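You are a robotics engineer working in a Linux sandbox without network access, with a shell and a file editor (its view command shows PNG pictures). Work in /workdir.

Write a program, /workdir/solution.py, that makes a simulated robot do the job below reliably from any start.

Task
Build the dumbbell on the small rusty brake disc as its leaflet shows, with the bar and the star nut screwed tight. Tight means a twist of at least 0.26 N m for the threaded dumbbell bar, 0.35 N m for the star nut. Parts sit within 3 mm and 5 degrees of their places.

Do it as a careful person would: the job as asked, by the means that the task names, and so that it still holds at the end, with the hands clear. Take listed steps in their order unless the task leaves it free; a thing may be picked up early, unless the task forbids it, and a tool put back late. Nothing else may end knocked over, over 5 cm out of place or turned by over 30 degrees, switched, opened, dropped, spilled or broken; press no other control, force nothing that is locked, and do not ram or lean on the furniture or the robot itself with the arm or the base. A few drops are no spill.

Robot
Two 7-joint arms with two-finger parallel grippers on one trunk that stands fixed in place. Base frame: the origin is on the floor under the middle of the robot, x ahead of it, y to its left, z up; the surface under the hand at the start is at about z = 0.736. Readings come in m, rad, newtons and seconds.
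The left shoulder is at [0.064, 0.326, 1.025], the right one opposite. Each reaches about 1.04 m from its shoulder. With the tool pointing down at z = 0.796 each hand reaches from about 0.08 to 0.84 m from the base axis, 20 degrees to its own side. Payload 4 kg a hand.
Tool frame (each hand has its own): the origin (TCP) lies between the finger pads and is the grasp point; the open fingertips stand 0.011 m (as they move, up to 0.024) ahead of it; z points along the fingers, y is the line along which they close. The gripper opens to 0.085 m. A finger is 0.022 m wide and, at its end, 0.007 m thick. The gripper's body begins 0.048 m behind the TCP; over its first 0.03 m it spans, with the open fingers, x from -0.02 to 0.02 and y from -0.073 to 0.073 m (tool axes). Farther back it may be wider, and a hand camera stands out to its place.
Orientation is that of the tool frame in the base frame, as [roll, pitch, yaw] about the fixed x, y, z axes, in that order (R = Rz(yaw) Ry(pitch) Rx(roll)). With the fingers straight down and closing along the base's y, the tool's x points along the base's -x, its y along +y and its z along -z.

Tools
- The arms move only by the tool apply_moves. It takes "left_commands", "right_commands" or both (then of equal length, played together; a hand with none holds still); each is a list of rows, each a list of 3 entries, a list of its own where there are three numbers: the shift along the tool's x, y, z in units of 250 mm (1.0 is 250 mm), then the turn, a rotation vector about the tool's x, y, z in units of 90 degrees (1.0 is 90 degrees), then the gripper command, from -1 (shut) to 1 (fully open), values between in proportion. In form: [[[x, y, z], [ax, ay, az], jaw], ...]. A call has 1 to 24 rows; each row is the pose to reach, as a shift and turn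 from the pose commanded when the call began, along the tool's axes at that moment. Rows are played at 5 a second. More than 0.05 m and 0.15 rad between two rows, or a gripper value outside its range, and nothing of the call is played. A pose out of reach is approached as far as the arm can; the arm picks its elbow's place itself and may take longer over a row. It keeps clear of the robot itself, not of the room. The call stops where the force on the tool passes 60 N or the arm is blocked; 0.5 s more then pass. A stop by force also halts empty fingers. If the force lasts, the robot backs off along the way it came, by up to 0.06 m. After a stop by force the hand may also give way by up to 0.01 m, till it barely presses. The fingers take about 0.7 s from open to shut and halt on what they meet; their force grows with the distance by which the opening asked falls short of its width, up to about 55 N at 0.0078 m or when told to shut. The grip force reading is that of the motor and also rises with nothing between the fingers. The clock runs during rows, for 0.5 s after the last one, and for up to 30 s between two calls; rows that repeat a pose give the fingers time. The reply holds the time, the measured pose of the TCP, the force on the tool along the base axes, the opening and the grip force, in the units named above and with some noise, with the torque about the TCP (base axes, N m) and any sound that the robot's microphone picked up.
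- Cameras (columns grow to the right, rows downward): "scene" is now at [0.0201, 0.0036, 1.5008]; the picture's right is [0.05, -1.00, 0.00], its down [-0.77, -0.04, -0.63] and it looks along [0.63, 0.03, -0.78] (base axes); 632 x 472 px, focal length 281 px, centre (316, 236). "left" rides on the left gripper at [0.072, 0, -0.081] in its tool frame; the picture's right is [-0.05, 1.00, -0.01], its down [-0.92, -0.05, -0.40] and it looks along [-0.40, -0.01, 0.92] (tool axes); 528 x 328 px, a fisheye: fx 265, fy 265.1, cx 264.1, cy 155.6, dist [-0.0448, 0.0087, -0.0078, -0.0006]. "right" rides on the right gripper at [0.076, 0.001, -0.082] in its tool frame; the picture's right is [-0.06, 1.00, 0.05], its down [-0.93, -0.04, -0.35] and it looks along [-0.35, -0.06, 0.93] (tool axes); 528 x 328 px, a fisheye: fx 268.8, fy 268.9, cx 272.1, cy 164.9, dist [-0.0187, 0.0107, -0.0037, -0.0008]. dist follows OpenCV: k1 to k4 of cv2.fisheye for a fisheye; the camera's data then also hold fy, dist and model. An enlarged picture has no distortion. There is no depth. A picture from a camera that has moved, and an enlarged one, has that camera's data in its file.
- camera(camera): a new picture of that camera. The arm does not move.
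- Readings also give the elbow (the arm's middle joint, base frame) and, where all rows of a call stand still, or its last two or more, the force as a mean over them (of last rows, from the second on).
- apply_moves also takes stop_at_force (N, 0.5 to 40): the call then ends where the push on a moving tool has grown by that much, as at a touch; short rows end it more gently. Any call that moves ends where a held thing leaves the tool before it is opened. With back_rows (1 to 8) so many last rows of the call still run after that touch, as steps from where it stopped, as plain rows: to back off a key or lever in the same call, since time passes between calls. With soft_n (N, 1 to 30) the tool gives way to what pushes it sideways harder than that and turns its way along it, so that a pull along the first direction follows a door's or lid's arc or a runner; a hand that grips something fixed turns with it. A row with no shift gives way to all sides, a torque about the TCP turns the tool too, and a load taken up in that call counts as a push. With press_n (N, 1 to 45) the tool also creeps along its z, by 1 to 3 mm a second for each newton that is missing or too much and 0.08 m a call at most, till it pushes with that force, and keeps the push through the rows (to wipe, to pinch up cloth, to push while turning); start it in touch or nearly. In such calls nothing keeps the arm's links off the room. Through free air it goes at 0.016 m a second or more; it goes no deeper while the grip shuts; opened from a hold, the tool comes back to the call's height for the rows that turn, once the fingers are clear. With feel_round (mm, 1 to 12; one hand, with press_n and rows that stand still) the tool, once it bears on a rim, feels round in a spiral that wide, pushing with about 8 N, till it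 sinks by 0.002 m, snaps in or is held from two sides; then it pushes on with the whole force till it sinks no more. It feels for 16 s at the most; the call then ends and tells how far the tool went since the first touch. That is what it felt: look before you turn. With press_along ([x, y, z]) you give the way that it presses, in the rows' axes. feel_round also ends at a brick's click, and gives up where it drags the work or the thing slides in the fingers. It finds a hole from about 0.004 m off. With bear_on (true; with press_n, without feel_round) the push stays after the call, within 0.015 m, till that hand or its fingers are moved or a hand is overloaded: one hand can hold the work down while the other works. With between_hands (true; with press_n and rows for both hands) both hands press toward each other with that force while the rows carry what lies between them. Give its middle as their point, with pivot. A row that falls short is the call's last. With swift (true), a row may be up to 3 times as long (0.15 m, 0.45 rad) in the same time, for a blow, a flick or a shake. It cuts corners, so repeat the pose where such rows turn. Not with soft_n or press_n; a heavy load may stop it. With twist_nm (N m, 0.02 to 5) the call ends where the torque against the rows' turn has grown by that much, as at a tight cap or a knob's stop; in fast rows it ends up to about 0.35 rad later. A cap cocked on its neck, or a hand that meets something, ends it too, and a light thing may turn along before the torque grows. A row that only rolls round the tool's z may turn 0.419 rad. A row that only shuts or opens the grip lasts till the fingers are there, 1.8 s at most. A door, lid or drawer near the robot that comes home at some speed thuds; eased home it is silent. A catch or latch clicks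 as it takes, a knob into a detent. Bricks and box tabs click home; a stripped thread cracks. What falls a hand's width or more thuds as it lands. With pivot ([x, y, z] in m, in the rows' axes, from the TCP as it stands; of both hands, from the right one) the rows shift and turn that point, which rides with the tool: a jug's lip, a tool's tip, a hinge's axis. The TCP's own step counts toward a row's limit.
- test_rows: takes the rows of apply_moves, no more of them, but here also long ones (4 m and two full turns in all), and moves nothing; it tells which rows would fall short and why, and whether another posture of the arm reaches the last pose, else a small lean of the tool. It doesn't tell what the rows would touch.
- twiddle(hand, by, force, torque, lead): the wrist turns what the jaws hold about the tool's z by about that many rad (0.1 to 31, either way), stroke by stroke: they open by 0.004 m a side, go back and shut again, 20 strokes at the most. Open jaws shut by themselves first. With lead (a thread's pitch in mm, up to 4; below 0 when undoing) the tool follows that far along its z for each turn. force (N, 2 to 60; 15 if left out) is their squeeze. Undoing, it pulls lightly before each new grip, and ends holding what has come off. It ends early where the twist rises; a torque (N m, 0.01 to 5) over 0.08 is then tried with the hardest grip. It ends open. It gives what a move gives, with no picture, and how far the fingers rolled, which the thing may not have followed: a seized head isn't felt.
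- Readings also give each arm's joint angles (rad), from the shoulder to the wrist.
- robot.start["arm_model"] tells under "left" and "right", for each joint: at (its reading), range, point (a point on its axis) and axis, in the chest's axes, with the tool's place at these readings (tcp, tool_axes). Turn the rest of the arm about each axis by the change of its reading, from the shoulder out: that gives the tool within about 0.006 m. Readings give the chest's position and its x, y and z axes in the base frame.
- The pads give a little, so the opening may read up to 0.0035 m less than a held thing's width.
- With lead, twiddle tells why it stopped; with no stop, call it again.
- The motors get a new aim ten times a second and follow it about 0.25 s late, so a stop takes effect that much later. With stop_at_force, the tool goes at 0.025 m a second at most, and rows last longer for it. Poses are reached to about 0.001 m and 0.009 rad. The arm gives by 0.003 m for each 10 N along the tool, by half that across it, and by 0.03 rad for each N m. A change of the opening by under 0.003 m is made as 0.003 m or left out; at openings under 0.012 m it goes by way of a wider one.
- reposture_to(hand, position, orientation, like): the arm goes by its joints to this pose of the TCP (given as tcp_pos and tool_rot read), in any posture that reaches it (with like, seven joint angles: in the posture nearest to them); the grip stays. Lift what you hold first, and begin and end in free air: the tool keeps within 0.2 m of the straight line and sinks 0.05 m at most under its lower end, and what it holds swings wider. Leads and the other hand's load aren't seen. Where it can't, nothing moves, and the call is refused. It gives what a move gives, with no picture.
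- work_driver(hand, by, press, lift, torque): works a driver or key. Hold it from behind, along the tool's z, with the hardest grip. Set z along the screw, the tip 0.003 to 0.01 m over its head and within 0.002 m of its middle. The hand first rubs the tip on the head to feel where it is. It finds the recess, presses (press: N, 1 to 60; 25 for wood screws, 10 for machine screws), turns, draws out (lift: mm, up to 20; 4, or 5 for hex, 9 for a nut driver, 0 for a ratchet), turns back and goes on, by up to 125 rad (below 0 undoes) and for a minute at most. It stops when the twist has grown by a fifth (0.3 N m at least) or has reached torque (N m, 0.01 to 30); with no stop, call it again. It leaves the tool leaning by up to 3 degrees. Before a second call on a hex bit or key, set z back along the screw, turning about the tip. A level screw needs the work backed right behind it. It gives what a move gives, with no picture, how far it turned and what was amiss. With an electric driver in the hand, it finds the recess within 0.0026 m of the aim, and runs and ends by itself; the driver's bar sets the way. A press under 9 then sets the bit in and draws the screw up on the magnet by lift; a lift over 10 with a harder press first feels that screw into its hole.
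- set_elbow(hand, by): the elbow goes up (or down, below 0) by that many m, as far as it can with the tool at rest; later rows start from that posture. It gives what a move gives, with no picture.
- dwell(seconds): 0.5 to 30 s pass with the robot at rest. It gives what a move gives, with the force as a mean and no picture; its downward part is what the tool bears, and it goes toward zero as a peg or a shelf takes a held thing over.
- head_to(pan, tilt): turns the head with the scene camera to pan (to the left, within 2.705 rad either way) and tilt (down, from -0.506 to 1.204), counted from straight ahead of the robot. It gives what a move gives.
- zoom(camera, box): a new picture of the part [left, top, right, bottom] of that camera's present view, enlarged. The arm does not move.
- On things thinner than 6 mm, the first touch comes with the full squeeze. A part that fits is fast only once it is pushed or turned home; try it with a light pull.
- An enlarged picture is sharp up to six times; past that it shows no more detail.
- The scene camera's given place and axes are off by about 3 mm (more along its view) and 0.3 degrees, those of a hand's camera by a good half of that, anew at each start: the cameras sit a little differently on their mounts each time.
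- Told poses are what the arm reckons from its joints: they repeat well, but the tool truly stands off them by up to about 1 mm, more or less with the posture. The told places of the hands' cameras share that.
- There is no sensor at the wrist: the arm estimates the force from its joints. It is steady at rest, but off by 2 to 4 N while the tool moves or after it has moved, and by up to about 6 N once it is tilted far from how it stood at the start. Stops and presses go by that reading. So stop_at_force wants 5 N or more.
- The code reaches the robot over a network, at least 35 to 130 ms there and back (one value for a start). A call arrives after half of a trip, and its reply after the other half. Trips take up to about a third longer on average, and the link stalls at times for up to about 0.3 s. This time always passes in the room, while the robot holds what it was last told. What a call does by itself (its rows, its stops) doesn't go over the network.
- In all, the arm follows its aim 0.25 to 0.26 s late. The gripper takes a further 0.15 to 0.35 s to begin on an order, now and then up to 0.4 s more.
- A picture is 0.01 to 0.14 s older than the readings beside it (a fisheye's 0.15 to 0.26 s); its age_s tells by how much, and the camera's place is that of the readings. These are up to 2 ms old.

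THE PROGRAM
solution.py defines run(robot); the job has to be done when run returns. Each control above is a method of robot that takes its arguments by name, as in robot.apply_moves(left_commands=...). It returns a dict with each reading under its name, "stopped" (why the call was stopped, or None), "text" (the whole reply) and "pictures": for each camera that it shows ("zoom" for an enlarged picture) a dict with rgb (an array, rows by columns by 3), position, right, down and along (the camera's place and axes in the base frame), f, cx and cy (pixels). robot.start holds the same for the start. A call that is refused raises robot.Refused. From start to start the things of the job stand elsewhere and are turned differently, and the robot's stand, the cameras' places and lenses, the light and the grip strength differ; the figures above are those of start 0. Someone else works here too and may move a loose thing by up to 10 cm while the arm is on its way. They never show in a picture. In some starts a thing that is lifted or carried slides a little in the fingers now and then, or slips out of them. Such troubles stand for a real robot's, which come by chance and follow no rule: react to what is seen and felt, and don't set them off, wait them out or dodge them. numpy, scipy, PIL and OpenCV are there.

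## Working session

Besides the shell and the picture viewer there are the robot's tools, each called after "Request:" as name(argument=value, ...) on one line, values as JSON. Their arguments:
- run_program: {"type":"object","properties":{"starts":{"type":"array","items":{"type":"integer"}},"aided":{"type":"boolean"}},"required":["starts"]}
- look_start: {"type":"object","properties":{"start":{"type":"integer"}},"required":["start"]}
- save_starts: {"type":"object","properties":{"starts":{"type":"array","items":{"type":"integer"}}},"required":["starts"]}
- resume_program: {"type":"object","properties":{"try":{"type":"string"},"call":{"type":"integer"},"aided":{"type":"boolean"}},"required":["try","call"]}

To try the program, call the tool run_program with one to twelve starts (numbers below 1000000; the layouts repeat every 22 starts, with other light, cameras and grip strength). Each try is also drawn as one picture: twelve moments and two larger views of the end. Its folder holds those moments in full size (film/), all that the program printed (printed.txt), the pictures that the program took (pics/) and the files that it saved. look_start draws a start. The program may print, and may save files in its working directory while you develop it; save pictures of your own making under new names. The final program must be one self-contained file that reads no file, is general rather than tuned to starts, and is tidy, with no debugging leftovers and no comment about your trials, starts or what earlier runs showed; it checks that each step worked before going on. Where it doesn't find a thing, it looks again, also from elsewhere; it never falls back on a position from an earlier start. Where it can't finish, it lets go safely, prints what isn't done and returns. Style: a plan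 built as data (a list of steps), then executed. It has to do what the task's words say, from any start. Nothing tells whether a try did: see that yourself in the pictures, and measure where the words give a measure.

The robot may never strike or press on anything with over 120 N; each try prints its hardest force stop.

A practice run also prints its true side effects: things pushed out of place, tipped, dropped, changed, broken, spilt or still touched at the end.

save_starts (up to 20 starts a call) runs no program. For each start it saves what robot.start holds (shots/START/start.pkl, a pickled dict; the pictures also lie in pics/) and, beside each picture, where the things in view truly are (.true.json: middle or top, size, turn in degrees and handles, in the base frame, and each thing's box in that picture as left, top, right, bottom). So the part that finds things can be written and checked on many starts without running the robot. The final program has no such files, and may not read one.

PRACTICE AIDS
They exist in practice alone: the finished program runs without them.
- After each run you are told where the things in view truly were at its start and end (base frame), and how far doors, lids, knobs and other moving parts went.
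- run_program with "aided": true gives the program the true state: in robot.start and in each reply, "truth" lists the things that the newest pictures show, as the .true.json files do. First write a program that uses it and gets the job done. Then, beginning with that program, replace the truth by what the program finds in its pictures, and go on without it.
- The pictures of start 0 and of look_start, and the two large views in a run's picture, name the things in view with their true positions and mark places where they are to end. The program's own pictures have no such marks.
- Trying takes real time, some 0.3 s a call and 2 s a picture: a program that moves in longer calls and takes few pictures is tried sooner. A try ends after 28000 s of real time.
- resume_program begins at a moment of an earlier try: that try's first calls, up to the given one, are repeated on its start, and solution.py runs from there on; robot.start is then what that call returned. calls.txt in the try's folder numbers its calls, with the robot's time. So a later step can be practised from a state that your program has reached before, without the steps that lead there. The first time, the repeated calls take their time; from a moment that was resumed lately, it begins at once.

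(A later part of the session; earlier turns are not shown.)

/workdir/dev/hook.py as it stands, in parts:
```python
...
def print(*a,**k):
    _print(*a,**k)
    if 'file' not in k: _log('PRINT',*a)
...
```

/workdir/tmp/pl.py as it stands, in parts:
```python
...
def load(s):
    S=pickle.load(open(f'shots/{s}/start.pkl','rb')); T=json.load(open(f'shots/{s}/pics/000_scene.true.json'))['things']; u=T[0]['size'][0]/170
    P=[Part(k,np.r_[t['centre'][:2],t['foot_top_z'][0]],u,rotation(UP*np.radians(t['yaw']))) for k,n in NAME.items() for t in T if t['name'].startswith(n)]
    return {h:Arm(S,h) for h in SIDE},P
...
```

```bash
cd /workdir && cat src/b_vision.py
```

```text
# ------------------------------------------------------------------ vision

class View:
    """A picture with its camera; hand is the (place, axes, opening) of a gripper in front of it."""

    def __init__(self, picture, shift=0.0, hand=None):
        self.picture, self.hand = picture, hand
        self.eye = np.asarray(picture["position"], float) + shift
        self.axes = np.array([picture[k] for k in ("right", "down", "along")], float)
        self.size = np.array(picture["rgb"].shape[1::-1])
        self.slopes = {}

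    def pixels(self, points):
        c = self.picture
        x, y, z = np.moveaxis((np.asarray(points) - self.eye) @ self.axes.T, -1, 0)
        if c.get("model") == "fisheye":
            off = np.maximum(np.hypot(x, y), 1e-9)
            angle = np.arctan2(off, z)
            gain = angle * np.polyval([*c["dist"][::-1], 1], angle ** 2) / off
        else:
            gain = 1 / np.maximum(z, 1e-6)
        return np.stack([c["cx"] + c["f"] * x * gain, c["cy"] + c.get("fy", c["f"]) * y * gain], -1)

    def pixel_size(self, point):
        return np.linalg.norm(point - self.eye) / self.picture["f"]

    def shows(self, points):
        """Which points lie in the picture and not behind the gripper."""
        uv = self.pixels(points)
        seen = ((uv > 2) & (uv < self.size - 3)).all(-1)
        if self.hand:
            place, axes, opening = self.hand
            eye = (self.eye - place) @ axes
            rays = (points - self.eye) @ axes + 1e-12
            for low, high in finger_boxes(opening):
                a, b = (np.array(low) - 0.001 - eye) / rays, (np.array(high) + 0.001 - eye) / rays
                enter, leave = np.minimum(a, b).max(-1), np.maximum(a, b).min(-1)
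                seen &= ~((enter < leave) & (enter < 1) & (leave > 0))
        return seen

    @staticmethod
    def sample(planes, uv):
        return [map_coordinates(p, [uv[..., 1], uv[..., 0]], order=1) for p in planes]

    def edge(self, points, tangents, blur):
        """For each point, from 0 to 1, how clearly an edge runs along its tangent."""
        if blur not in self.slopes:
            smooth = cv2.GaussianBlur(np.log(self.picture["rgb"].astype("f4") + 12), (0, 0), blur)
            gy, gx = np.gradient(smooth, axis=(0, 1))
            self.slopes[blur] = [(a * b).sum(2) * blur ** 2 for a, b in ((gx, gx), (gx, gy), (gy, gy))]
        uv = self.pixels(points)
        way = self.pixels(points + 1e-4 * tangents) - uv
        u, v = np.moveaxis(way / (np.linalg.norm(way, axis=-1, keepdims=True) + 1e-12), -1, 0)
        xx, xy, yy = self.sample(self.slopes[blur], uv)
        across = np.abs(xx * v * v - 2 * xy * u * v + yy * u * u)
        strength = np.maximum(np.sqrt(across) - 2 * np.sqrt(np.abs(xx + yy - across)), 0)
        return strength / (strength + 0.08)

    def colours(self):
        """Log brightness, red over green and green over blue of each pixel."""
        smooth = cv2.GaussianBlur(self.picture["rgb"].astype("f4"), (0, 0), 0.8)
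        r, g, b = np.moveaxis(np.log(smooth + 6), -1, 0)
        return np.dstack([(r + g) / 2, r - g, g - b])

    def hull(self, points):
        """The pixels that lie among these points."""
        corners = cv2.convexHull(self.pixels(points).round().astype("i4"))
        return cv2.fillConvexPoly(np.zeros(self.size[::-1], "u1"), corners, 1) > 0

    def covered(self, parts, margin):
        """The pixels that these parts take up."""
        mask = np.zeros(self.size[::-1], bool)
        for part in parts:
            for _, radius, bottom, top in part.shape.tubes:
                mask |= self.hull(part.place(np.vstack([ring(radius + margin, z, 24) for z in (bottom, top)])))
        return mask


def stitch(pictures):
    """Joins enlarged pictures of one camera at rest into a single one."""
    first = pictures[0]
    sizes = [np.array(p["rgb"].shape[1::-1]) for p in pictures]
    centres = [np.array([p["cx"], p["cy"]]) for p in pictures]
    gains = [first["f"] / p["f"] for p in pictures]
    centre = np.max([c * g for c, g in zip(centres, gains)], 0)
    size = (centre + np.max([(s - c) * g for s, c, g in zip(sizes, centres, gains)], 0)).astype(int)
    rgb = np.zeros((size[1], size[0], 3), "u1")
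    for picture, own, gain in zip(pictures, centres, gains):
        cv2.warpAffine(picture["rgb"], np.c_[gain * np.eye(2), centre - gain * own], tuple(size.tolist()),
                       dst=rgb, borderMode=cv2.BORDER_TRANSPARENT)
    return dict(first, rgb=rgb, cx=centre[0], cy=centre[1])


def climb(merit, start, step):
    """The nearest peak of merit."""
    simplex = start + np.vstack([np.zeros(len(start)), step * np.eye(len(start))])
    options = {"initial_simplex": simplex, "xatol": step / 30, "fatol": 1e-3}
    return minimize(lambda x: -merit(x), start, method="Nelder-Mead", options=options).x


def line(start, end, count):
    """Points and tangents along the middle of a straight edge."""
    start, span = np.array(start, float), np.subtract(end, start)
    share = np.linspace(0.12, 0.88, count)[:, None]
    return start + span * share, np.tile(span / np.linalg.norm(span), (count, 1))


def joined(edges):
    return np.vstack([e[0] for e in edges]), np.vstack([e[1] for e in edges])


def camera_error(picture, place, axes):
    """How far a hand's camera sits off its told place (tool axes), from the fully open pads."""
    x, inner, outer, tip, back = 0.0107, 0.04255, 0.0492, 0.0108, -0.0255
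    ends = [((x, inner, back), (x, inner, tip)), ((-x, inner, back), (-x, inner, tip)),
            ((x, outer, back), (x, outer, tip)), ((x, inner, tip), (-x, inner, tip)),
            ((x, inner, back), (-x, inner, back)), ((x, inner, back), (x, outer, back)),
            ((x, inner, tip - 0.0016), (x, outer, tip - 0.0016))]
    points, tangents = joined([line(np.multiply(a, (1, s, 1)), np.multiply(b, (1, s, 1)), 10)
                               for a, b in ends for s in (1, -1)])
    view = View(picture)

    def merit(error, blur=0.8):
        return view.edge(place + (points - error[..., None, :]) @ axes.T, tangents @ axes.T, blur).mean(-1)

    trials = lattice(*[np.arange(-n, n + 1) * 0.001 for n in (5, 5, 8)]).reshape(-1, 3)
    error = climb(merit, trials[merit(trials, 1.8).argmax()], 0.0005)
    return error, merit(error)


def outline(part, view):
    """Points and tangents, in the part's own frame, of the edges that this view can see."""
    eye = (view.eye - part.foot) @ part.turn / part.unit
    edges = []
    for radius, height in part.shape.circles:
        points = ring(radius, height, 40 + int(radius))
        edges.append((points, np.cross(UP, points) / radius))
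    for _, radius, bottom, top in part.shape.tubes:
        if top - bottom > 1.4 * radius and np.hypot(*eye[:2]) > 1.2 * radius:
            for sign in (1, -1):
                angle = heading_of(eye) + sign * np.arccos(radius / np.hypot(*eye[:2]))
                x, y = radius * np.cos(angle), radius * np.sin(angle)
                edges.append(line((x, y, bottom), (x, y, top), 4 + int((top - bottom) / 4)))
    points, tangents = joined(edges)
    rays = (eye - points) / np.linalg.norm(eye - points, axis=1, keepdims=True)
    march = points + np.geomspace(1, 260, 50)[:, None, None] * rays
    out, z = np.hypot(march[..., 0], march[..., 1]), march[..., 2]
    seen = view.shows(part.place(points))
    for inner, outer, bottom, top in part.shape.tubes + ((0, 9.5, 0, part.bar),):
        seen &= ~((out > inner + 1.5) & (out < outer - 0.5) & (z > bottom) & (z < top - 0.3)).any(0)
    return points[seen], tangents[seen]


def fit(view, part, reach, depth=0.0, lean=None):
    """The part where its edges lie in the picture: within reach across its axis, within
    depth along the line of sight and, if lean gives an axis, turned about that."""
    height = part.shape.circles[0][1]
    pixel = view.pixel_size(part.at(height))
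    step = max(pixel, reach / 12, 0.0004)
    sight = (part.at(height) - view.eye) / np.linalg.norm(part.at(height) - view.eye)
    ways = np.array([part.turn[:, 0], part.turn[:, 1]] + ([sight] if depth else []))
    limits = np.array([reach, reach, depth][:len(ways)])

    def moved(x):
        turn = rotation(lean * x[-1] * 20) @ part.turn if len(x) > len(ways) else part.turn
        foot = part.at(height) + x[:len(ways)] @ ways - turn[:, 2] * height * part.unit
        return replace(part, foot=foot, turn=turn)

    def refine(x, blur):
        points, tangents = outline(moved(x), view)
        if len(points) < 20:
            return x, 0.0

        def merit(y):
            trial = moved(y)
            doubt = 0.02 * np.sum((y[:len(ways)] / limits) ** 4) + 400 * np.sum(y[len(ways):] ** 2)
            return view.edge(trial.place(points), tangents @ trial.turn.T, blur).mean() - doubt

        x = climb(merit, x, blur * pixel)
        return x, merit(x)

    points, tangents = outline(part, view)
    if len(points) < 20:
        return replace(part, match=0.0)
    across = np.arange(-reach, reach + step / 2, step)
    trials = lattice(across, across, *([np.linspace(-depth, depth, 7)[1:-1]] if depth else []))
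    coarse = round(max(1.0, 0.8 * step / pixel), 1)
    scores = view.edge(part.place(points) + (trials @ ways)[..., None, :], tangents @ part.turn.T, coarse).mean(-1)
    peaks = scores == maximum_filter(scores, 3)
    results = []
    for x in trials[peaks][np.argsort(-scores[peaks])[:3]]:
        if lean is not None:
            x = np.append(x, 0.0)
        if coarse > 1.5:
            x, _ = refine(x, coarse)
        results.append(refine(x, 1.0))
    x, match = max(results, key=lambda r: r[1])
    return replace(moved(x), match=match)


def lobe_heading(view, nut):
    """The heading of one of the star nut's six lobes."""
    sides = [((18, 4.5, 17), (28, 4.5, 17)), ((18, -4.5, 17), (28, -4.5, 17)), ((29, -4, 17), (29, 4, 17))]
    points, tangents = joined([line(a, b, 6) for a, b in sides])
    blur = round(max(1.0, 0.0008 / view.pixel_size(nut.foot)), 1)
    angles = np.radians(np.arange(360))
    turns = rotation(angles[:, None] * UP).transpose(0, 2, 1)
    scores = view.edge(nut.foot + nut.unit * points @ turns, tangents @ turns, blur).mean(-1)
    return angles[scores.reshape(6, 60).mean(0).argmax()]


class Bench:
    """What one wide view shows on the bench top."""
    CELL = 0.004
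    XS, YS = np.arange(0.24, 0.96, CELL), np.arange(-0.62, 0.62, CELL)

    def __init__(self, view, height, unit, rusty_disc=None):
        self.view, self.unit, self.colours = view, unit, view.colours()
        self.cells = lattice(self.XS, self.YS, [height])[:, :, 0]
        x, y = self.cells[..., 0], self.cells[..., 1]
        middle = (x > 0.33) & (x < 0.72)
        wood = self.usual(self.cells[middle & (y > -0.35) & (y < 0.3)], np.median(self.colours, axis=(0, 1)))
        neighbour = self.usual(self.cells[middle & (y > 0.48)], wood)
        self.steel = wood + STEEL_ON_WOOD
        if rusty_disc:
            self.steel[1:] = self.usual(rusty_disc.place(ring(72, 30, 90)), self.steel)[1:]
        self.wood, other = (self.likeness(c - (0.1, 0, 0), (0.35, 0.1, 0.12)) for c in (wood, neighbour))
        self.bare = np.maximum(self.wood, other * view.hull(self.cells[(y > 0.28) & (x < 0.8)]))

    def usual(self, points, default):
        """The colour that prevails at these points."""
        uv = self.view.pixels(points[self.view.shows(points)])
        return np.median(View.sample(np.moveaxis(self.colours, -1, 0), uv), axis=1) if len(uv) > 30 else default

    def likeness(self, colour, spread):
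        return np.exp(-0.5 * (((self.colours - colour) / spread) ** 2).sum(-1)).astype("f4")

    def layer(self, image, height=0.0):
        """The image's value at this height over each cell."""
        return View.sample([image.astype("f4")], self.view.pixels(self.cells + UP * height * self.unit))[0]

    def mean_over(self, image, rings, lift):
        """For a part standing at each cell, the image's mean over rings round its axis."""
        total = 0.0
        for radius, height in rings:
            spots = (ring(radius * self.unit / self.CELL, 0, 90)[:, :2]).round().astype(int)
            kernel = np.zeros((2 * np.abs(spots).max() + 1,) * 2, "f4")
            np.add.at(kernel, tuple((spots + len(kernel) // 2).T), 1 / len(spots))
            total = total + cv2.filter2D(self.layer(image, height + lift), -1, kernel,
                                         borderType=cv2.BORDER_CONSTANT)
        return total / len(rings)

    def find(self, kind, count, known, foreign=None):
        """Up to count parts of a kind, the clearest first, besides the known ones. Unless the
        cells of foreign things are given, the neighbouring bench is left out."""
        shape = SHAPES[kind]
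        lift, around = (BAR_FOOT_IN_BLOCK, 70) if kind == "bar" else (0, shape.radius + 16)
        free = ~self.view.covered(known, 2)
        colour = self.mean_over(self.likeness(self.steel + shape.colour, shape.spread) * free, shape.face, lift)
        colour -= 0.5 * self.mean_over(self.bare, shape.face, lift)
        halo = [(around, 8)]
        ground, allowed = (self.wood, True) if foreign is None else (self.bare, ~foreign)
        on_bench = self.mean_over(ground * free, halo, 0) / (self.mean_over(free, halo, 0) + 0.05)
        score = colour * np.clip(on_bench / 0.45, 0, 1) * allowed
        for other in known:
            apart = np.linalg.norm(self.cells[..., :2] - other.foot[:2], axis=-1)
            score[apart < 0.72 * (other.shape.radius + shape.radius) * self.unit] = 0
        peaks = (score == maximum_filter(score, 11)) & (score > 0.15)
        rated = []
        for i in np.argsort(-score[peaks])[:count + 3]:
            guess = Part(kind, self.cells[peaks][i] + UP * lift * self.unit, self.unit)
            part = fit(self.view, guess, 0.024 if max(shape.radius, shape.height) > 50 else 0.009)
            rated.append((part.match * np.sqrt(score[peaks][i]), part))
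        found = []
        for rating, part in sorted(rated, key=lambda r: -r[0]):
            alone = all(np.linalg.norm(part.foot - p.foot) > 1.7 * shape.radius * self.unit for p in found)
            if rating > 0.1 and alone:
                found.append(replace(part, match=rating))
        return found[:count]

    def shows(self, part):
        """Whether a part is to be seen at its place, by its edges and its colour."""
        shape = part.shape
        face = self.view.pixels(part.place(np.vstack([ring(r, z, 24) for r, z in shape.face])))
        colour = View.sample([self.likeness(self.steel + shape.colour, shape.spread)], face)[0].mean()
        return fit(self.view, part, 0.003).match * np.sqrt(colour) > 0.16

    def clutter(self, built, loose, before):
        """For each cell, how tall a thing that is no part of the kit could stand there."""
        taken = (self.layer(self.bare) < 0.15) & (self.cells[..., 0] > 0.36)
        taken = np.where(self.layer(self.view.covered(built, 9)) > 0.5, before > 0, taken)
        taken &= self.layer(self.view.covered(loose, 9)) < 0.5
        taken = cv2.morphologyEx(taken.astype("u1"), cv2.MORPH_OPEN, np.ones((3, 3), "u1"))
        taken = cv2.morphologyEx(taken, cv2.MORPH_CLOSE, np.ones((5, 5), "u1"))
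        # Thin spikes do not show, so a thing counts as tall as it is long, outward and in depth.
        count, things = cv2.connectedComponents(taken)
        outward = np.abs(self.cells[..., 1])
        nearest = minimum(outward, things, range(count))[things]
        heights = (np.minimum(0.035 + outward - nearest, 0.17) * taken).astype("f4")
        behind = np.full(len(self.YS), LEAFLET_HEIGHT)
        for i in reversed(range(len(self.XS))):
            behind = np.minimum(behind + self.CELL, LEAFLET_HEIGHT) * taken[i]
            heights[i] = np.maximum(heights[i], behind)
        return heights


def find_rusty_disc(view):
    """The rusty disc and a first measure of the kit's size, or None."""
    found = [part for unit in (0.00091, 0.00097, 0.00103, 0.00109)
             for part in Bench(view, BENCH_GUESS, unit).find("rusty disc", 1, [])]
    if not found:
        return None
    best = max(found, key=lambda p: p.match)
    sizes = [fit(view, replace(best, unit=best.unit * k), 0.005) for k in np.arange(0.96, 1.045, 0.01)]
    return max(sizes, key=lambda p: p.match)
```

```bash
cd /workdir && cat src/c_plan.py; cat lg.sh lr.sh tmp/sub.py tmp/ld.py tmp/vf.py; ls runs | tail -30
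```

```text
# ---------------------------------------------------------------- planning

# Resting postures: x of the TCP, inward heading, tilt, and joint angles (right arm) to be near.
POSTURES = {
    "upright": (0.42, 0.0, 0.0, [-0.5, 0.15, -0.45, 1.4, 0.05, 1.6, 0.0]),
    "slanted": (0.53, 0.8, SLANT, [-0.75, 0.17, -0.15, 1.8, 2.05, -1.2, -1.35]),
}


class Arm:
    """Kinematics of one arm, to foresee how its joints follow a way of the tool."""

    def __init__(self, start, hand):
        model = start["arm_model"][hand]
        chest, origin = np.array(start["chest axes"]), np.array(start["chest position"])
        self.at, self.range = np.array(model["at"]), np.array(model["range"])
        self.points = np.array(model["point"]) @ chest + origin
        self.axes = np.array(model["axis"]) @ chest
        self.axes /= np.linalg.norm(self.axes, axis=1, keepdims=True)
        self.tcp = np.array(model["tcp"]) @ chest + origin
        self.tool = (np.array(model["tool_axes"]) @ chest).T
        self.rests = {}
        for name, (x, heading, tilt, near) in POSTURES.items():
            pose = np.array([x, 0.39 * SIDE[hand], 1.15]), tool(-SIDE[hand] * heading, tilt)
            self.rests[name] = pose, self.solve(pose, np.append(near[:6], -SIDE[hand] * near[6]))

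    def forward(self, joints):
        """The tool's place and axes, and each joint's point and axis."""
        turn, shift, points, axes = np.eye(3), np.zeros(3), [], []
        for point, axis, own in zip(self.points, self.axes, rotation(self.axes * (joints - self.at)[:, None])):
            points.append(turn @ point + shift)
            axes.append(turn @ axis)
            shift = shift + turn @ (point - own @ point)
            turn = turn @ own
        return turn @ self.tcp + shift, turn @ self.tool, np.array(points), np.array(axes)

    def solve(self, pose, joints):
        for _ in range(25):
            place, turn, points, axes = self.forward(joints)
            miss = np.r_[pose[0] - place, 0.3 * rotation_vector(pose[1] @ turn.T)]
            if np.linalg.norm(miss) < 5e-4:
                return joints
            jacobian = np.r_[np.cross(axes, place - points).T, 0.3 * axes.T]
            change = jacobian.T @ np.linalg.solve(jacobian @ jacobian.T + 1e-4 * np.eye(6), miss)
            joints = joints + change * min(1, 0.3 / np.abs(change).max())
        return None

    def follow(self, joints, poses):
        """The joints at each pose, or None if they come near a limit or have to whip round."""
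        track = []
        for pose in poses:
            new = self.solve(pose, joints)
            if new is None or np.abs(new - joints).max() > 0.45:
                return None
            spare = np.minimum(new - self.range[:, 0], self.range[:, 1] - new)
            if (spare < [0.3, 0.2, 0.3, 0.06, 0.25, 0.1, 0.25]).any() or new[3] < 0.22:
                return None
            joints = new
            track.append(new)
        return track

    def links(self, joints):
        """Points along the middle of the arm, from the upper arm to the gripper's body."""
        place, turn, points, _ = self.forward(joints)
        corners = [(points[1] + points[3]) / 2, points[3], points[5], place - 0.2 * turn[:, 2]]
        return np.vstack([np.linspace(a, b, 6) for a, b in zip(corners, corners[1:])])


def trace(poses):
    """Closely spaced poses along a way through the given ones."""
    return poses[:1] + [p for a, b in zip(poses, poses[1:]) for p in between(a, b, 0.03, 0.12)]


def onward(way, place):
    """The rest of a way, from its pose that lies most nearly over a place."""
    way = trace(way)
    return way[np.argmin([np.linalg.norm((p - place) * (1, 1, 0.2)) for p, _ in way]):]


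def raised(pose, by):
    return pose[0] + by * UP, pose[1]


def gap_to(parts, points):
    """The least distance from the points to the parts, each taken as solid down to the bench."""
    gap = 1.0
    for part in parts:
        out = np.linalg.norm(points[:, :2] - part.foot[:2], axis=1)
        for _, radius, _, top in part.shape.tubes:
            gap = min(gap, np.maximum(out - radius * part.unit, points[:, 2] - part.at(top)[2]).min())
    return gap


def grasp_pose(part, heading, tilt):
    """Where the tool holds a part. A leaning tool takes it near the pads' lowest corner."""
    radius, height = part.shape.held_by
    axes = tool(heading, tilt)
    corner = np.array([-0.011 if tilt else 0.0, 0, fingertip(2 * radius * part.unit)])
    beyond = np.interp(tilt, [0, 0.4, SLANT, 1.2], [0, -0.004, 0.002, 0.012]) + (part.kind == "grip") * 0.004
    ahead = np.array([np.cos(heading), np.sin(heading), 0])
    return part.at(height) + beyond * ahead - axes @ corner, axes


@dataclass
class Job:
    """How one hand brings one part to its place."""
    hand: str
    part: Part
    heading: float
    tilt: float
    opening: float
    enter: list = None     # from rest to where the hand sights the target
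    fetch: list = None     # from there to just over the part
    carry: list = None     # from there to just over the target
    leave: list = None     # from there back to rest

    @property
    def posture(self):
        return "slanted" if self.tilt > 0.7 else "upright"


class Planner:
    """Chooses grasps and ways that the arms can follow and that touch nothing."""

    def __init__(self, arms, built, loose, clutter, failed):
        self.arms, self.built, self.loose, self.failed = arms, built, loose, failed
        self.base = built[0]
        self.high = self.base.at(280)[2] + 0.06
        self.clutter = {}
        for cells in (1, 3, 6, 15):
            disc = cv2.getStructuringElement(cv2.MORPH_ELLIPSE, (2 * cells + 1,) * 2)
            self.clutter[cells * Bench.CELL] = cv2.dilate(clutter, disc)

    def clutter_gap(self, points):
        i = np.clip(np.searchsorted(Bench.XS, points[:, 0]), 0, len(Bench.XS) - 1)
        j = np.clip(np.searchsorted(Bench.YS, points[:, 1]), 0, len(Bench.YS) - 1)
        free = [margin for margin, heights in self.clutter.items()
                if ((heights[i, j] == 0) | (points[:, 2] > self.base.foot[2] + heights[i, j] + 0.01)).all()]
        return max(free, default=0.0)

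    def gap(self, poses, body, parts):
        points = np.vstack([place + body @ axes.T for place, axes in poses])
        return min(gap_to(parts, points), self.clutter_gap(points))

    def track(self, hand, joints, poses):
        """The joints along a way, if the arm follows it clear of the things and the other arm."""
        track = self.arms[hand].follow(joints, trace(poses))
        if track is None:
            return None
        links = np.vstack([self.arms[hand].links(q) for q in track[::2]])
        inward = -SIDE[hand] * links[:, 1]
        if (gap_to(self.built + self.loose, links) < 0.06 or self.clutter_gap(links - 0.05 * UP) < 0.05
                or inward.max() > 0.2 or (inward[links[:, 0] < 0.22] > -0.14).any()
                or links[:, 2].min() < self.base.foot[2] + 0.1):
            return None
        return track

    def gates(self, part):
        """Spots toward the dumbbell at which to raise a part that is carried low so far.
        The best are those where it could fall without hitting anything."""
        cells = lattice(Bench.XS, Bench.YS)
        room = distance_transform_edt((self.clutter[Bench.CELL] == 0) & (cells[..., 0] > 0.3)) * Bench.CELL
        for other in self.built + [p for p in self.loose if p is not part]:
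            room = np.minimum(room, np.linalg.norm(cells - other.foot[:2], axis=-1) - other.shape.radius * other.unit)
        room = np.maximum(room - part.shape.radius * part.unit, 0)
        gates = cells[::10, ::10].reshape(-1, 2)
        risk = 0.25 * np.exp(-room[::10, ::10].ravel() / 0.045)
        for end, scatter in ((part.foot[:2], 0.015), (self.base.foot[:2], 0.075)):
            along = map_coordinates(room, ((np.linspace(gates, end, 12) - cells[0, 0]) / Bench.CELL).T, order=1)
            risk += (np.exp(-along / scatter).mean(1) + 0.15) * np.linalg.norm(gates - end, axis=1)
        return gates[np.argsort(risk)[[0, 1, 3, 7, 15, 30]]]

    def ways(self, part, low, far, body, parts):
        """Clear ways from a pose over a part to one over the dumbbell, the lowest first."""
        least = max(low[0][2], far[0][2])
        levels = [z for z in (least, least + 0.05, least + 0.11) if z < self.high] + [max(least, self.high)]
        gates = [low[0][:2]] if part.kind == "bar" else [*self.gates(part), low[0][:2]]
        for lift, gate in product((0.0, 0.08, 1.0), gates):
            for level in levels:
                start = raised(low, min(lift, level - low[0][2]))
                rise = [(np.append(gate, z), low[1]) for z in (start[0][2], level)]
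                way = [low, start, *rise, raised(far, level - far[0][2]), far]
                if self.gap(trace(way[1:-1]), body, parts) > 0.014:
                    yield way
                    break

    def grasps(self, kind):
        """Each clear grasp of a part of this kind, the most promising first."""
        rated = []
        for part in (p for p in self.loose if p.kind == kind):
            others = self.built + [p for p in self.loose if p is not part]
            first, count = (heading_of(part.turn[:, 1]), 6) if kind == "star nut" else (0.0, 36)
            for rank, tilt in enumerate(part.shape.tilts):
                for play in (0.018, 0.009):
                    opening = min(2 * part.shape.held_by[0] * part.unit + play, 0.085)
                    body = hand_points(opening)
                    for heading in wrap(first + np.arange(count) * 2 * np.pi / count):
                        gap = self.gap([grasp_pose(part, heading, tilt)], body, others)
                        for hand, arm in self.arms.items():
                            out = part.foot - arm.points[1]
                            twist = abs(wrap(heading - heading_of(out) + SIDE[hand] * 0.6 * (tilt > 0.7)))
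                            tried = sum(old.hand == hand and abs(wrap(old.heading - heading)) < 0.45
                                        and np.linalg.norm(old.part.foot - part.foot) < 0.01 for old in self.failed)
                            cost = (1.5 * rank + 0.7 * twist + 3 * np.hypot(*out[:2]) + 0.8 * (play < 0.01)
                                    + 2 * tried - 130 * min(gap, 0.02))
                            if gap > 0.0025:
                                rated.append((cost, Job(hand, part, heading, tilt, opening)))
        return [job for _, job in sorted(rated, key=lambda r: r[0])]

    def seats(self, job, height):
        """Clear poses in which the hand can leave the part at its place."""
        there = replace(job.part, foot=self.base.at(height))
        others = [p for p in self.loose if p is not job.part]
        out = heading_of(self.base.foot - self.arms[job.hand].points[1])
        if job.posture == "slanted":
            headings = self.slants(job.hand)
        else:
            headings = out + np.array([0, 0.5, -0.5]) + 0.5 * wrap(job.heading - out)
        poses = [grasp_pose(there, heading, job.tilt) for heading in headings]
        gaps = [min(self.gap([pose], hand_points(job.opening), others), 0.016) for pose in poses]
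        return [poses[i] for i in np.argsort(np.negative(gaps), kind="stable")[:3] if gaps[i] > 0.005]

    def complete(self, job, seat, height):
        """The job with all its ways, or None if the arm cannot do it so."""
        part, bar = job.part, job.part.kind == "bar"
        others = self.built + [p for p in self.loose if p is not part]
        rest, joints = self.arms[job.hand].rests[job.posture]
        grasp = grasp_pose(part, job.heading, job.tilt)
        hover = raised(grasp, max(0.05, (part.shape.height - part.shape.held_by[1]) * part.unit + 0.02))
        over = raised(seat, ((HUB_TOP if bar else BAR_TOP) - height) * part.unit + 0.03)
        body = hand_points(job.opening)[::3]
        load = np.vstack([part.place(ring(r, z, 24)) for _, r, z, _ in part.shape.tubes])
        loaded = np.vstack([body, (load - grasp[0]) @ grasp[1]])
        back = np.cross(over[1][:, 1], UP) * (0.09 if bar else 0.06 * np.cos(job.tilt) ** 2)
        sight = over[0] + back, over[1]
        enter = [rest, raised(sight, max(self.high - sight[0][2], 0)), sight]
        leave = [raised(over, max(self.high - over[0][2], 0)), rest]
        if (self.gap(trace(enter), body, others + [part]) < 0.012
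                or not self.track(job.hand, joints, enter + [over, seat] + leave[:1])):
            return None
        for carry in islice(self.ways(part, raised(grasp, 0.04) if bar else hover, over, loaded, others), 9):
            if bar:
                fetch = [enter[1], raised(hover, self.high - hover[0][2]), hover]
            else:
                fetch = carry[-2::-1]
            if self.track(job.hand, joints, enter + fetch + [grasp] + carry + [seat] + leave):
                return replace(job, enter=enter[1:], fetch=fetch, carry=carry, leave=leave)
        return None

    def job(self, kind, height):
        for job in self.grasps(kind):
            arm, grasp = self.arms[job.hand], grasp_pose(job.part, job.heading, job.tilt)
            rest, joints = arm.rests[job.posture]
            if arm.follow(joints, trace([rest, raised(grasp, 0.1), grasp])):
                for seat in self.seats(job, height):
                    whole = self.complete(job, seat, height)
                    if whole:
                        return whole
        raise Trouble(f"no hand can take the {kind} without touching something else")

    def slants(self, hand):
        """Headings in which this hand can lean toward the dumbbell, the easiest first."""
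        out = heading_of(self.base.foot - self.arms[hand].points[1])
        return out - SIDE[hand] * np.array([0.65, 0.45, 0.85, 1.05, 0.25, 1.25, 1.45, 0.05])

    def steadying(self, busy=None):
        """A hand, and a way for its shut fingers from rest to just over the rusty disc's rim."""
        body = hand_points(0.0)
        farther_first = sorted(SIDE.keys() - {busy}, key=lambda hand: SIDE[hand] * self.base.foot[1])
        for hand, need, aside in product(farther_first, (0.016, 0.005), (0.0, 0.5, -0.5, 0.9, -0.9)):
            rest, joints = self.arms[hand].rests["slanted"]
            for heading in self.slants(hand):
                axes = tool(heading, SLANT)
                spot = self.base.at(30) - 72 * self.base.unit * rotation((heading + aside) * UP)[:, 0]
                touch = spot - axes @ SHUT_CORNER, axes
                off = touch[0] + (spot - self.base.at(30)) + 0.05 * UP, axes
                way = [rest, raised(off, self.high - off[0][2]), off, raised(touch, 0.022)]
                if self.gap(trace([off, touch]), body, self.loose) > need and self.track(hand, joints, way):
                    return hand, way
        raise Trouble("no hand can reach the rusty disc's rim")

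    def wrenching(self, flange):
        """A hand, and a way for it from rest down along the bar to its flange, with room to turn there."""
        body = hand_points(0.08)
        for need, hand in product((0.02, 0.006), SIDE):
            rest, joints = self.arms[hand].rests["slanted"]
            for heading in self.slants(hand):
                start, end = (grasp_pose(flange, heading + s * SWING / 2, SLANT) for s in (1, -1))
                way = [rest, raised(start, self.high - start[0][2]), raised(start, 0.03), start]
                if self.gap(trace([start, end]), body, self.loose) > need and self.track(hand, joints, way + [end]):
                    return hand, way
        raise Trouble("no hand can reach the bar's flange")


#!/bin/bash
# lg.sh run from to [width]
awk -v a=$2 -v b=$3 '$1>=a && $1<=b' /workdir/runs/$1/log.txt | grep -v SPOT | sed "s/ rel [^ ]*//; s/ tilt 0//; s/ lean 0.0//; s/stopped in row/STOP/; s/{'stop_at_force': \([0-9]*\)}/f\1/; s/ ([a-z]* hand)//; s/, / /g; s/  */ /g" | { if [ -z "$Q" ]; then sed 's/ q \[[^]]*\]//'; else cat; fi; } | cut -c1-${4:-130}
#!/bin/bash
awk -v a=$2 -v b=$3 '$1>=a && $1<=b' /workdir/runs/$1/log.txt | grep -v SPOT | sed "s/ tilt 0//; s/ lean 0.0//; s/stopped in row/STOP/; s/ ([a-z]* hand)//; s/, / /g; s/  */ /g; s/{'twist_nm': \([0-9.]*\)}/t\1/; s/{'stop_at_force': \([0-9]*\)}/f\1/; s/ q \[[^]]* \([-0-9.]*\)\]/ q7 \1/; s/\.0\//\//g" | cut -c1-${4:-140}
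def sub(f,a,b):
    f='/workdir/src/'+{'a':'a_data','b':'b_vision','c':'c_plan','d':'d_robot','e':'e_build'}[f]+'.py' if len(f)==1 else f
    s=open(f).read(); assert s.count(a)==1,(f,a,s.count(a)); open(f,'w').write(s.replace(a,b))
import pickle,glob,sys,os
sys.path.insert(0,'/workdir')
exec(''.join(open(f).read() for f in sorted(glob.glob('/workdir/src/*.py'))))
from mont import mont
def load(run): return pickle.load(open(f'/workdir/runs/{run}/data.pkl','rb'))
def vw(f): return View(f['pic'],f['eye']-np.array(f['pic']['position']),f['hand'])
NAME={'rim':'rusty','hub':'rusty','rusty disc':'rusty','grey disc':'grey','bar':'threaded','bar tip':'threaded','grip':'dumbbell grip','sprocket':'timing','guard':'hand g','washer':'thick brass','star nut':'star','block':'bar block'}
def tr(truth,kind,near=None):
    c=[(np.r_[t['centre'][:2],t['foot_top_z'][0]],t) for t in truth if t['name'].startswith(NAME[kind])]
    if not c: return None,None
    return min(c,key=lambda x:0 if near is None else np.linalg.norm(x[0]-near))
def draw(view,parts,k=1,col=(0,255,0)):
    im=cv2.resize(view.picture['rgb'],None,fx=k,fy=k,interpolation=cv2.INTER_CUBIC)[...,::-1].copy()
    for p in parts:
        if not p.shape.circles: continue
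        pts,_=outline(p,view)
        for u in view.pixels(p.place(pts)): cv2.circle(im,tuple(((u+.5)*k-.5).round().astype(int).tolist()),1,col,-1)
    return im
def grid(ims,cols,out,size=400):
    ims=[cv2.resize(i,(size,int(size*i.shape[0]/i.shape[1])),interpolation=cv2.INTER_AREA) for i in ims]
    h=max(i.shape[0] for i in ims); ims=[np.pad(i,((0,h-i.shape[0]),(0,0),(0,0))) for i in ims]
    while len(ims)%cols: ims.append(np.zeros_like(ims[0]))
    cv2.imwrite(out,np.vstack([np.hstack(ims[i:i+cols]) for i in range(0,len(ims),cols)]))
def mm(v): return np.round(np.array(v)*1e3,1).tolist()
# vf.py run n n n ... : draw the hand fits at these calls
exec(open('/workdir/tmp/ld.py').read())
ims=[];run=None
for a in sys.argv[1:]:
    if '_' in a: F=load(a)['fits']; continue
    f=[f for f in F if f['n']==int(a)][-1]
    ims.append(np.clip(draw(vw(f),[Part(**f['res'])])*1.6,0,255).astype('u1'))
grid(ims,min(4,len(ims)),'/workdir/tmp/a.png',380)
015_start1
016_start0
016_start1
017_start1
018_start2
018_start3
018_start4
018_start5
019_start1
019_start10
019_start11
019_start2
019_start3
019_start5
019_start6
019_start7
019_start8
019_start9
020_start10
020_start2
020_start22
020_start23
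020_start25
020_start26
020_start27
020_start28
020_start31
020_start33
020_start7
020_start8
```

```bash
cd /workdir && for r in 26 8 2 22 27; do echo "== $r"; grep -E "PRINT|JUMP|JOB" runs/020_start$r/log.txt | cut -c1-200; done; ls runs/020_start8; python - <<'E'
import pickle
s=pickle.load(open('/workdir/shots/0/start.pkl','rb'))
import numpy as np
for h in ('left','right'):
    m=s['arm_model'][h]; print(h, m['axis'][6], m['tool_axes'][2], m['range'])
E
```

```text
== 26
32 JOB 0.2s bar right [662.0, -439.7, 756.4] heading 0.35 1.2 open 36.7
51 PRINT fit bar: the bar tip is not where it was expected
53 JOB 0.2s bar right [662.3, -439.7, 756.4] heading 0.87 1.2 open 36.7
71 PRINT fit bar: the bar tip is not where it was expected
73 JOB 0.2s bar right [662.2, -439.7, 756.4] heading -0.17 1.2 open 36.7
92 PRINT fit bar: the bar tip is not where it was expected
94 JOB 0.2s bar right [662.0, -439.6, 756.4] heading 1.40 1.2 open 36.7
112 PRINT fit bar: the bar tip is not where it was expected
112 PRINT Not done: fit bar, screw bar, fit sprocket, fit guard, fit grip, fit guard, fit sprocket, fit grey disc, fit washer, fit star nut, screw star nut
== 8
32 JOB 0.2s bar left [704.7, 115.8, 755.4] heading -0.87 1.2 open 37.0
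162 JOB 0.3s sprocket right [431.5, -222.4, 739.2] heading 1.05 0.98 open 76.5
193 JOB 0.3s guard right [576.0, -272.6, 739.2] heading 0.87 0.98 open 69.4
223 JOB 0.2s grip right [670.8, -93.0, 739.2] heading 1.05 0.98 open 49.4
253 JOB 0.2s guard right [673.5, -213.2, 739.2] heading 0.87 0.98 open 69.4
280 JOB 0.2s sprocket right [497.9, -171.4, 739.2] heading 0.87 0.98 open 76.5
308 JOB 0.2s grey disc left [525.7, 183.9, 739.2] heading -0.35 0 open 52.3
322 JUMP grey dumbbell disc [[0.528, 0.184, 0.763]] -> [0.524, 0.239, 0.763] tilt 0 hand 0.12
335 PRINT fit grey disc: the left hand did not get there (stopped in row 7 (left hand): the held thing left the tool; the commanded pose is now the measured one)
337 JOB 0.2s grey disc left [522.1, 239.2, 739.2] heading -0.17 0 open 52.3
363 JOB 0.3s washer right [543.8, -332.8, 739.2] heading -0.87 0 open 63.7
391 JOB 0.2s star nut left [756.6, 287.0, 739.2] heading 0.17 0 open 73.2
406 JUMP star nut [[0.758, 0.285, 0.749]] -> [0.748, 0.289, 0.749] tilt 0 hand 0.08
415 PRINT fit star nut: the left hand did not get there (stopped in row 5 (left hand): the held thing left the tool; the commanded pose is now the measured one)
417 JOB 0.2s star nut left [747.1, 289.5, 739.2] heading 0.09 0 open 73.2
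430 JUMP star nut [[0.748, 0.289, 0.749]] -> [0.606, 0.269, 0.749] tilt 0 hand 0.07
444 PRINT fit star nut: the left hand did not get there (stopped in row 8 (left hand): the held thing left the tool; the commanded pose is now the measured one)
446 JOB 0.2s star nut left [604.0, 270.0, 739.2] heading 0.21 0 open 73.2
459 JUMP star nut [[0.52, 0.26, 0.888]] -> [0.627, 0.222, 0.749] tilt 180 hand 0.32
466 PRINT fit star nut: the left hand did not get there (stopped in row 8 (left hand): the held thing left the tool; the commanded pose is now the measured one)
468 JOB 0.1s star nut left [625.4, 222.5, 739.2] heading -0.94 0 open 73.2
489 PRINT fit star nut: the left hand did not get there (stopped in row 4 (left hand): the held thing left the tool; the commanded pose is now the measured one)
489 PRINT Not done: fit star nut, screw star nut
== 2
32 JOB 0.2s bar left [667.3, 231.4, 758.8] heading -0.70 1.2 open 38.7
118 JOB 0.4s sprocket right [475.1, -74.9, 741.2] heading 1.57 0.98 open 81.5
132 JUMP timing sprocket [[0.481, -0.095, 0.946], [0.363, -0.063, 0.753]] -> [0.447, -0.016, 0.773] tilt 48 hand 0.30
138 PRINT fit sprocket: the right hand did not get there (stopped in row 8 (right hand): the held thing left the tool; the commanded pose is now the measured one)
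140 JOB 0.3s sprocket right [359.4, -63.5, 741.2] heading 1.57 0.98 open 81.5
170 JOB 0.3s guard left [690.6, -75.6, 741.2] heading -1.22 0.98 open 73.8
192 PRINT fit guard: the left hand did not get there (stopped in row 4 (left hand): the held thing left the tool; the commanded pose is now the measured one)
194 JOB 0.3s guard left [691.2, -78.2, 741.2] heading -1.22 0.98 open 73.8
222 JOB 0.2s grip right [585.8, -116.9, 741.2] heading 1.05 0.98 open 52.1
252 JOB 0.3s guard right [686.7, -228.0, 741.2] heading 1.75 0.98 open 73.8
284 JOB 0.3s sprocket right [449.2, -23.0, 741.2] heading 1.05 0.98 open 81.5
301 PRINT fit sprocket: the sprocket is not where it was expected
303 JOB 0.3s sprocket right [449.1, -22.5, 741.2] heading 1.05 0.98 open 81.5
321 PRINT fit sprocket: the sprocket is not where it was expected
323 JOB 0.3s sprocket right [448.6, -23.4, 741.2] heading 1.05 0.98 open 81.5
339 PRINT fit sprocket: the sprocket is not where it was expected
341 JOB 0.3s sprocket right [448.6, -24.4, 741.2] heading 1.05 0.98 open 81.5
358 PRINT fit sprocket: the sprocket is not where it was expected
358 PRINT Not done: fit sprocket, fit grey disc, fit washer, fit star nut, screw star nut
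== 22
32 JOB 0.2s bar left [704.1, 246.9, 753.8] heading -0.70 1.2 open 39.0
108 JOB 0.3s sprocket right [423.6, -197.4, 736.0] heading 1.57 0.98 open 82.4
139 JOB 0.3s guard right [453.1, -277.5, 736.0] heading 0.87 0.98 open 74.6
170 JOB 0.2s grip left [740.9, 51.8, 736.0] heading -1.05 0.98 open 52.6
184 JUMP dumbbell grip [[0.742, 0.052, 0.791]] -> [0.767, -0.017, 0.756] tilt 90 hand 0.26
185 JUMP dumbbell grip [[0.767, -0.017, 0.756]] -> [0.658, -0.09, 0.752] tilt 90 hand 0.30
191 PRINT fit grip: the left hand did not get there (stopped in row 8 (left hand): the held thing left the tool; the commanded pose is now the measured one)
212 JOB 0.2s grip left [643.4, -68.2, 736.0] heading -1.40 0.98 open 52.6
230 PRINT fit grip: the grip is not where it was expected
256 PRINT fit grip: the grip is not to be seen
282 PRINT fit grip: the grip is not to be seen
282 PRINT Not done: fit grip, fit guard, fit sprocket, fit grey disc, fit washer, fit star nut, screw star nut
== 27
32 JOB 0.1s bar left [724.3, 80.5, 757.2] heading -1.05 1.2 open 37.9
59 PRINT fit bar: the rusty disc has been moved
61 JOB 0.2s bar left [723.8, 79.9, 757.2] heading -1.05 1.2 open 37.9
143 JOB 0.3s sprocket right [406.0, -172.4, 740.3] heading 1.40 0.98 open 79.1
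174 JOB 0.2s guard right [669.8, -163.2, 740.3] heading 0.87 0.98 open 71.7
205 JOB 0.2s grip right [680.1, -49.2, 740.3] heading 1.05 0.98 open 50.8
236 JOB 4.2s guard left [578.6, -317.3, 740.3] heading -1.05 0.98 open 71.7
267 JOB 0.2s sprocket right [492.2, -113.7, 740.3] heading 1.05 0.98 open 79.1
295 JOB 0.2s grey disc left [450.1, 238.5, 740.3] heading -0.17 0 open 53.8
304 JUMP grey dumbbell disc [[0.452, 0.236, 0.766]] -> [0.37, 0.291, 0.766] tilt 0 hand 0.12
313 PRINT fit grey disc: the grey disc is not where it was expected
315 JOB 0.2s grey disc left [368.0, 293.9, 740.3] heading -0.17 0 open 53.8
342 JOB 0.3s washer right [471.0, -279.9, 740.3] heading 0.17 0 open 65.8
376 JOB 0.2s star nut left [668.9, 246.0, 740.3] heading 0.28 0 open 75.7
485 PRINT The dumbbell is built, with the bar and the star nut tight.
calls.txt
data.pkl
film
film.png
log.txt
pics
printed.txt
solution.py
left [-0.0004, -0.0013, -1.0] [-0.0004, -0.0013, -1.0] [[-3.05433, 3.05433], [-2.19911, 2.19911], [-3.05433, 3.05433], [0.03491, 2.53073], [-3.05433, 3.05433], [-2.04204, 2.04204], [-3.05433, 3.05433]]
right [-0.0007, -0.0001, 1.0] [0.0007, 0.0001, -1.0] [[-3.05433, 3.05433], [-2.19911, 2.19911], [-3.05433, 3.05433], [0.03491, 2.53073], [-3.05433, 3.05433], [-2.04204, 2.04204], [-3.05433, 3.05433]]
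```

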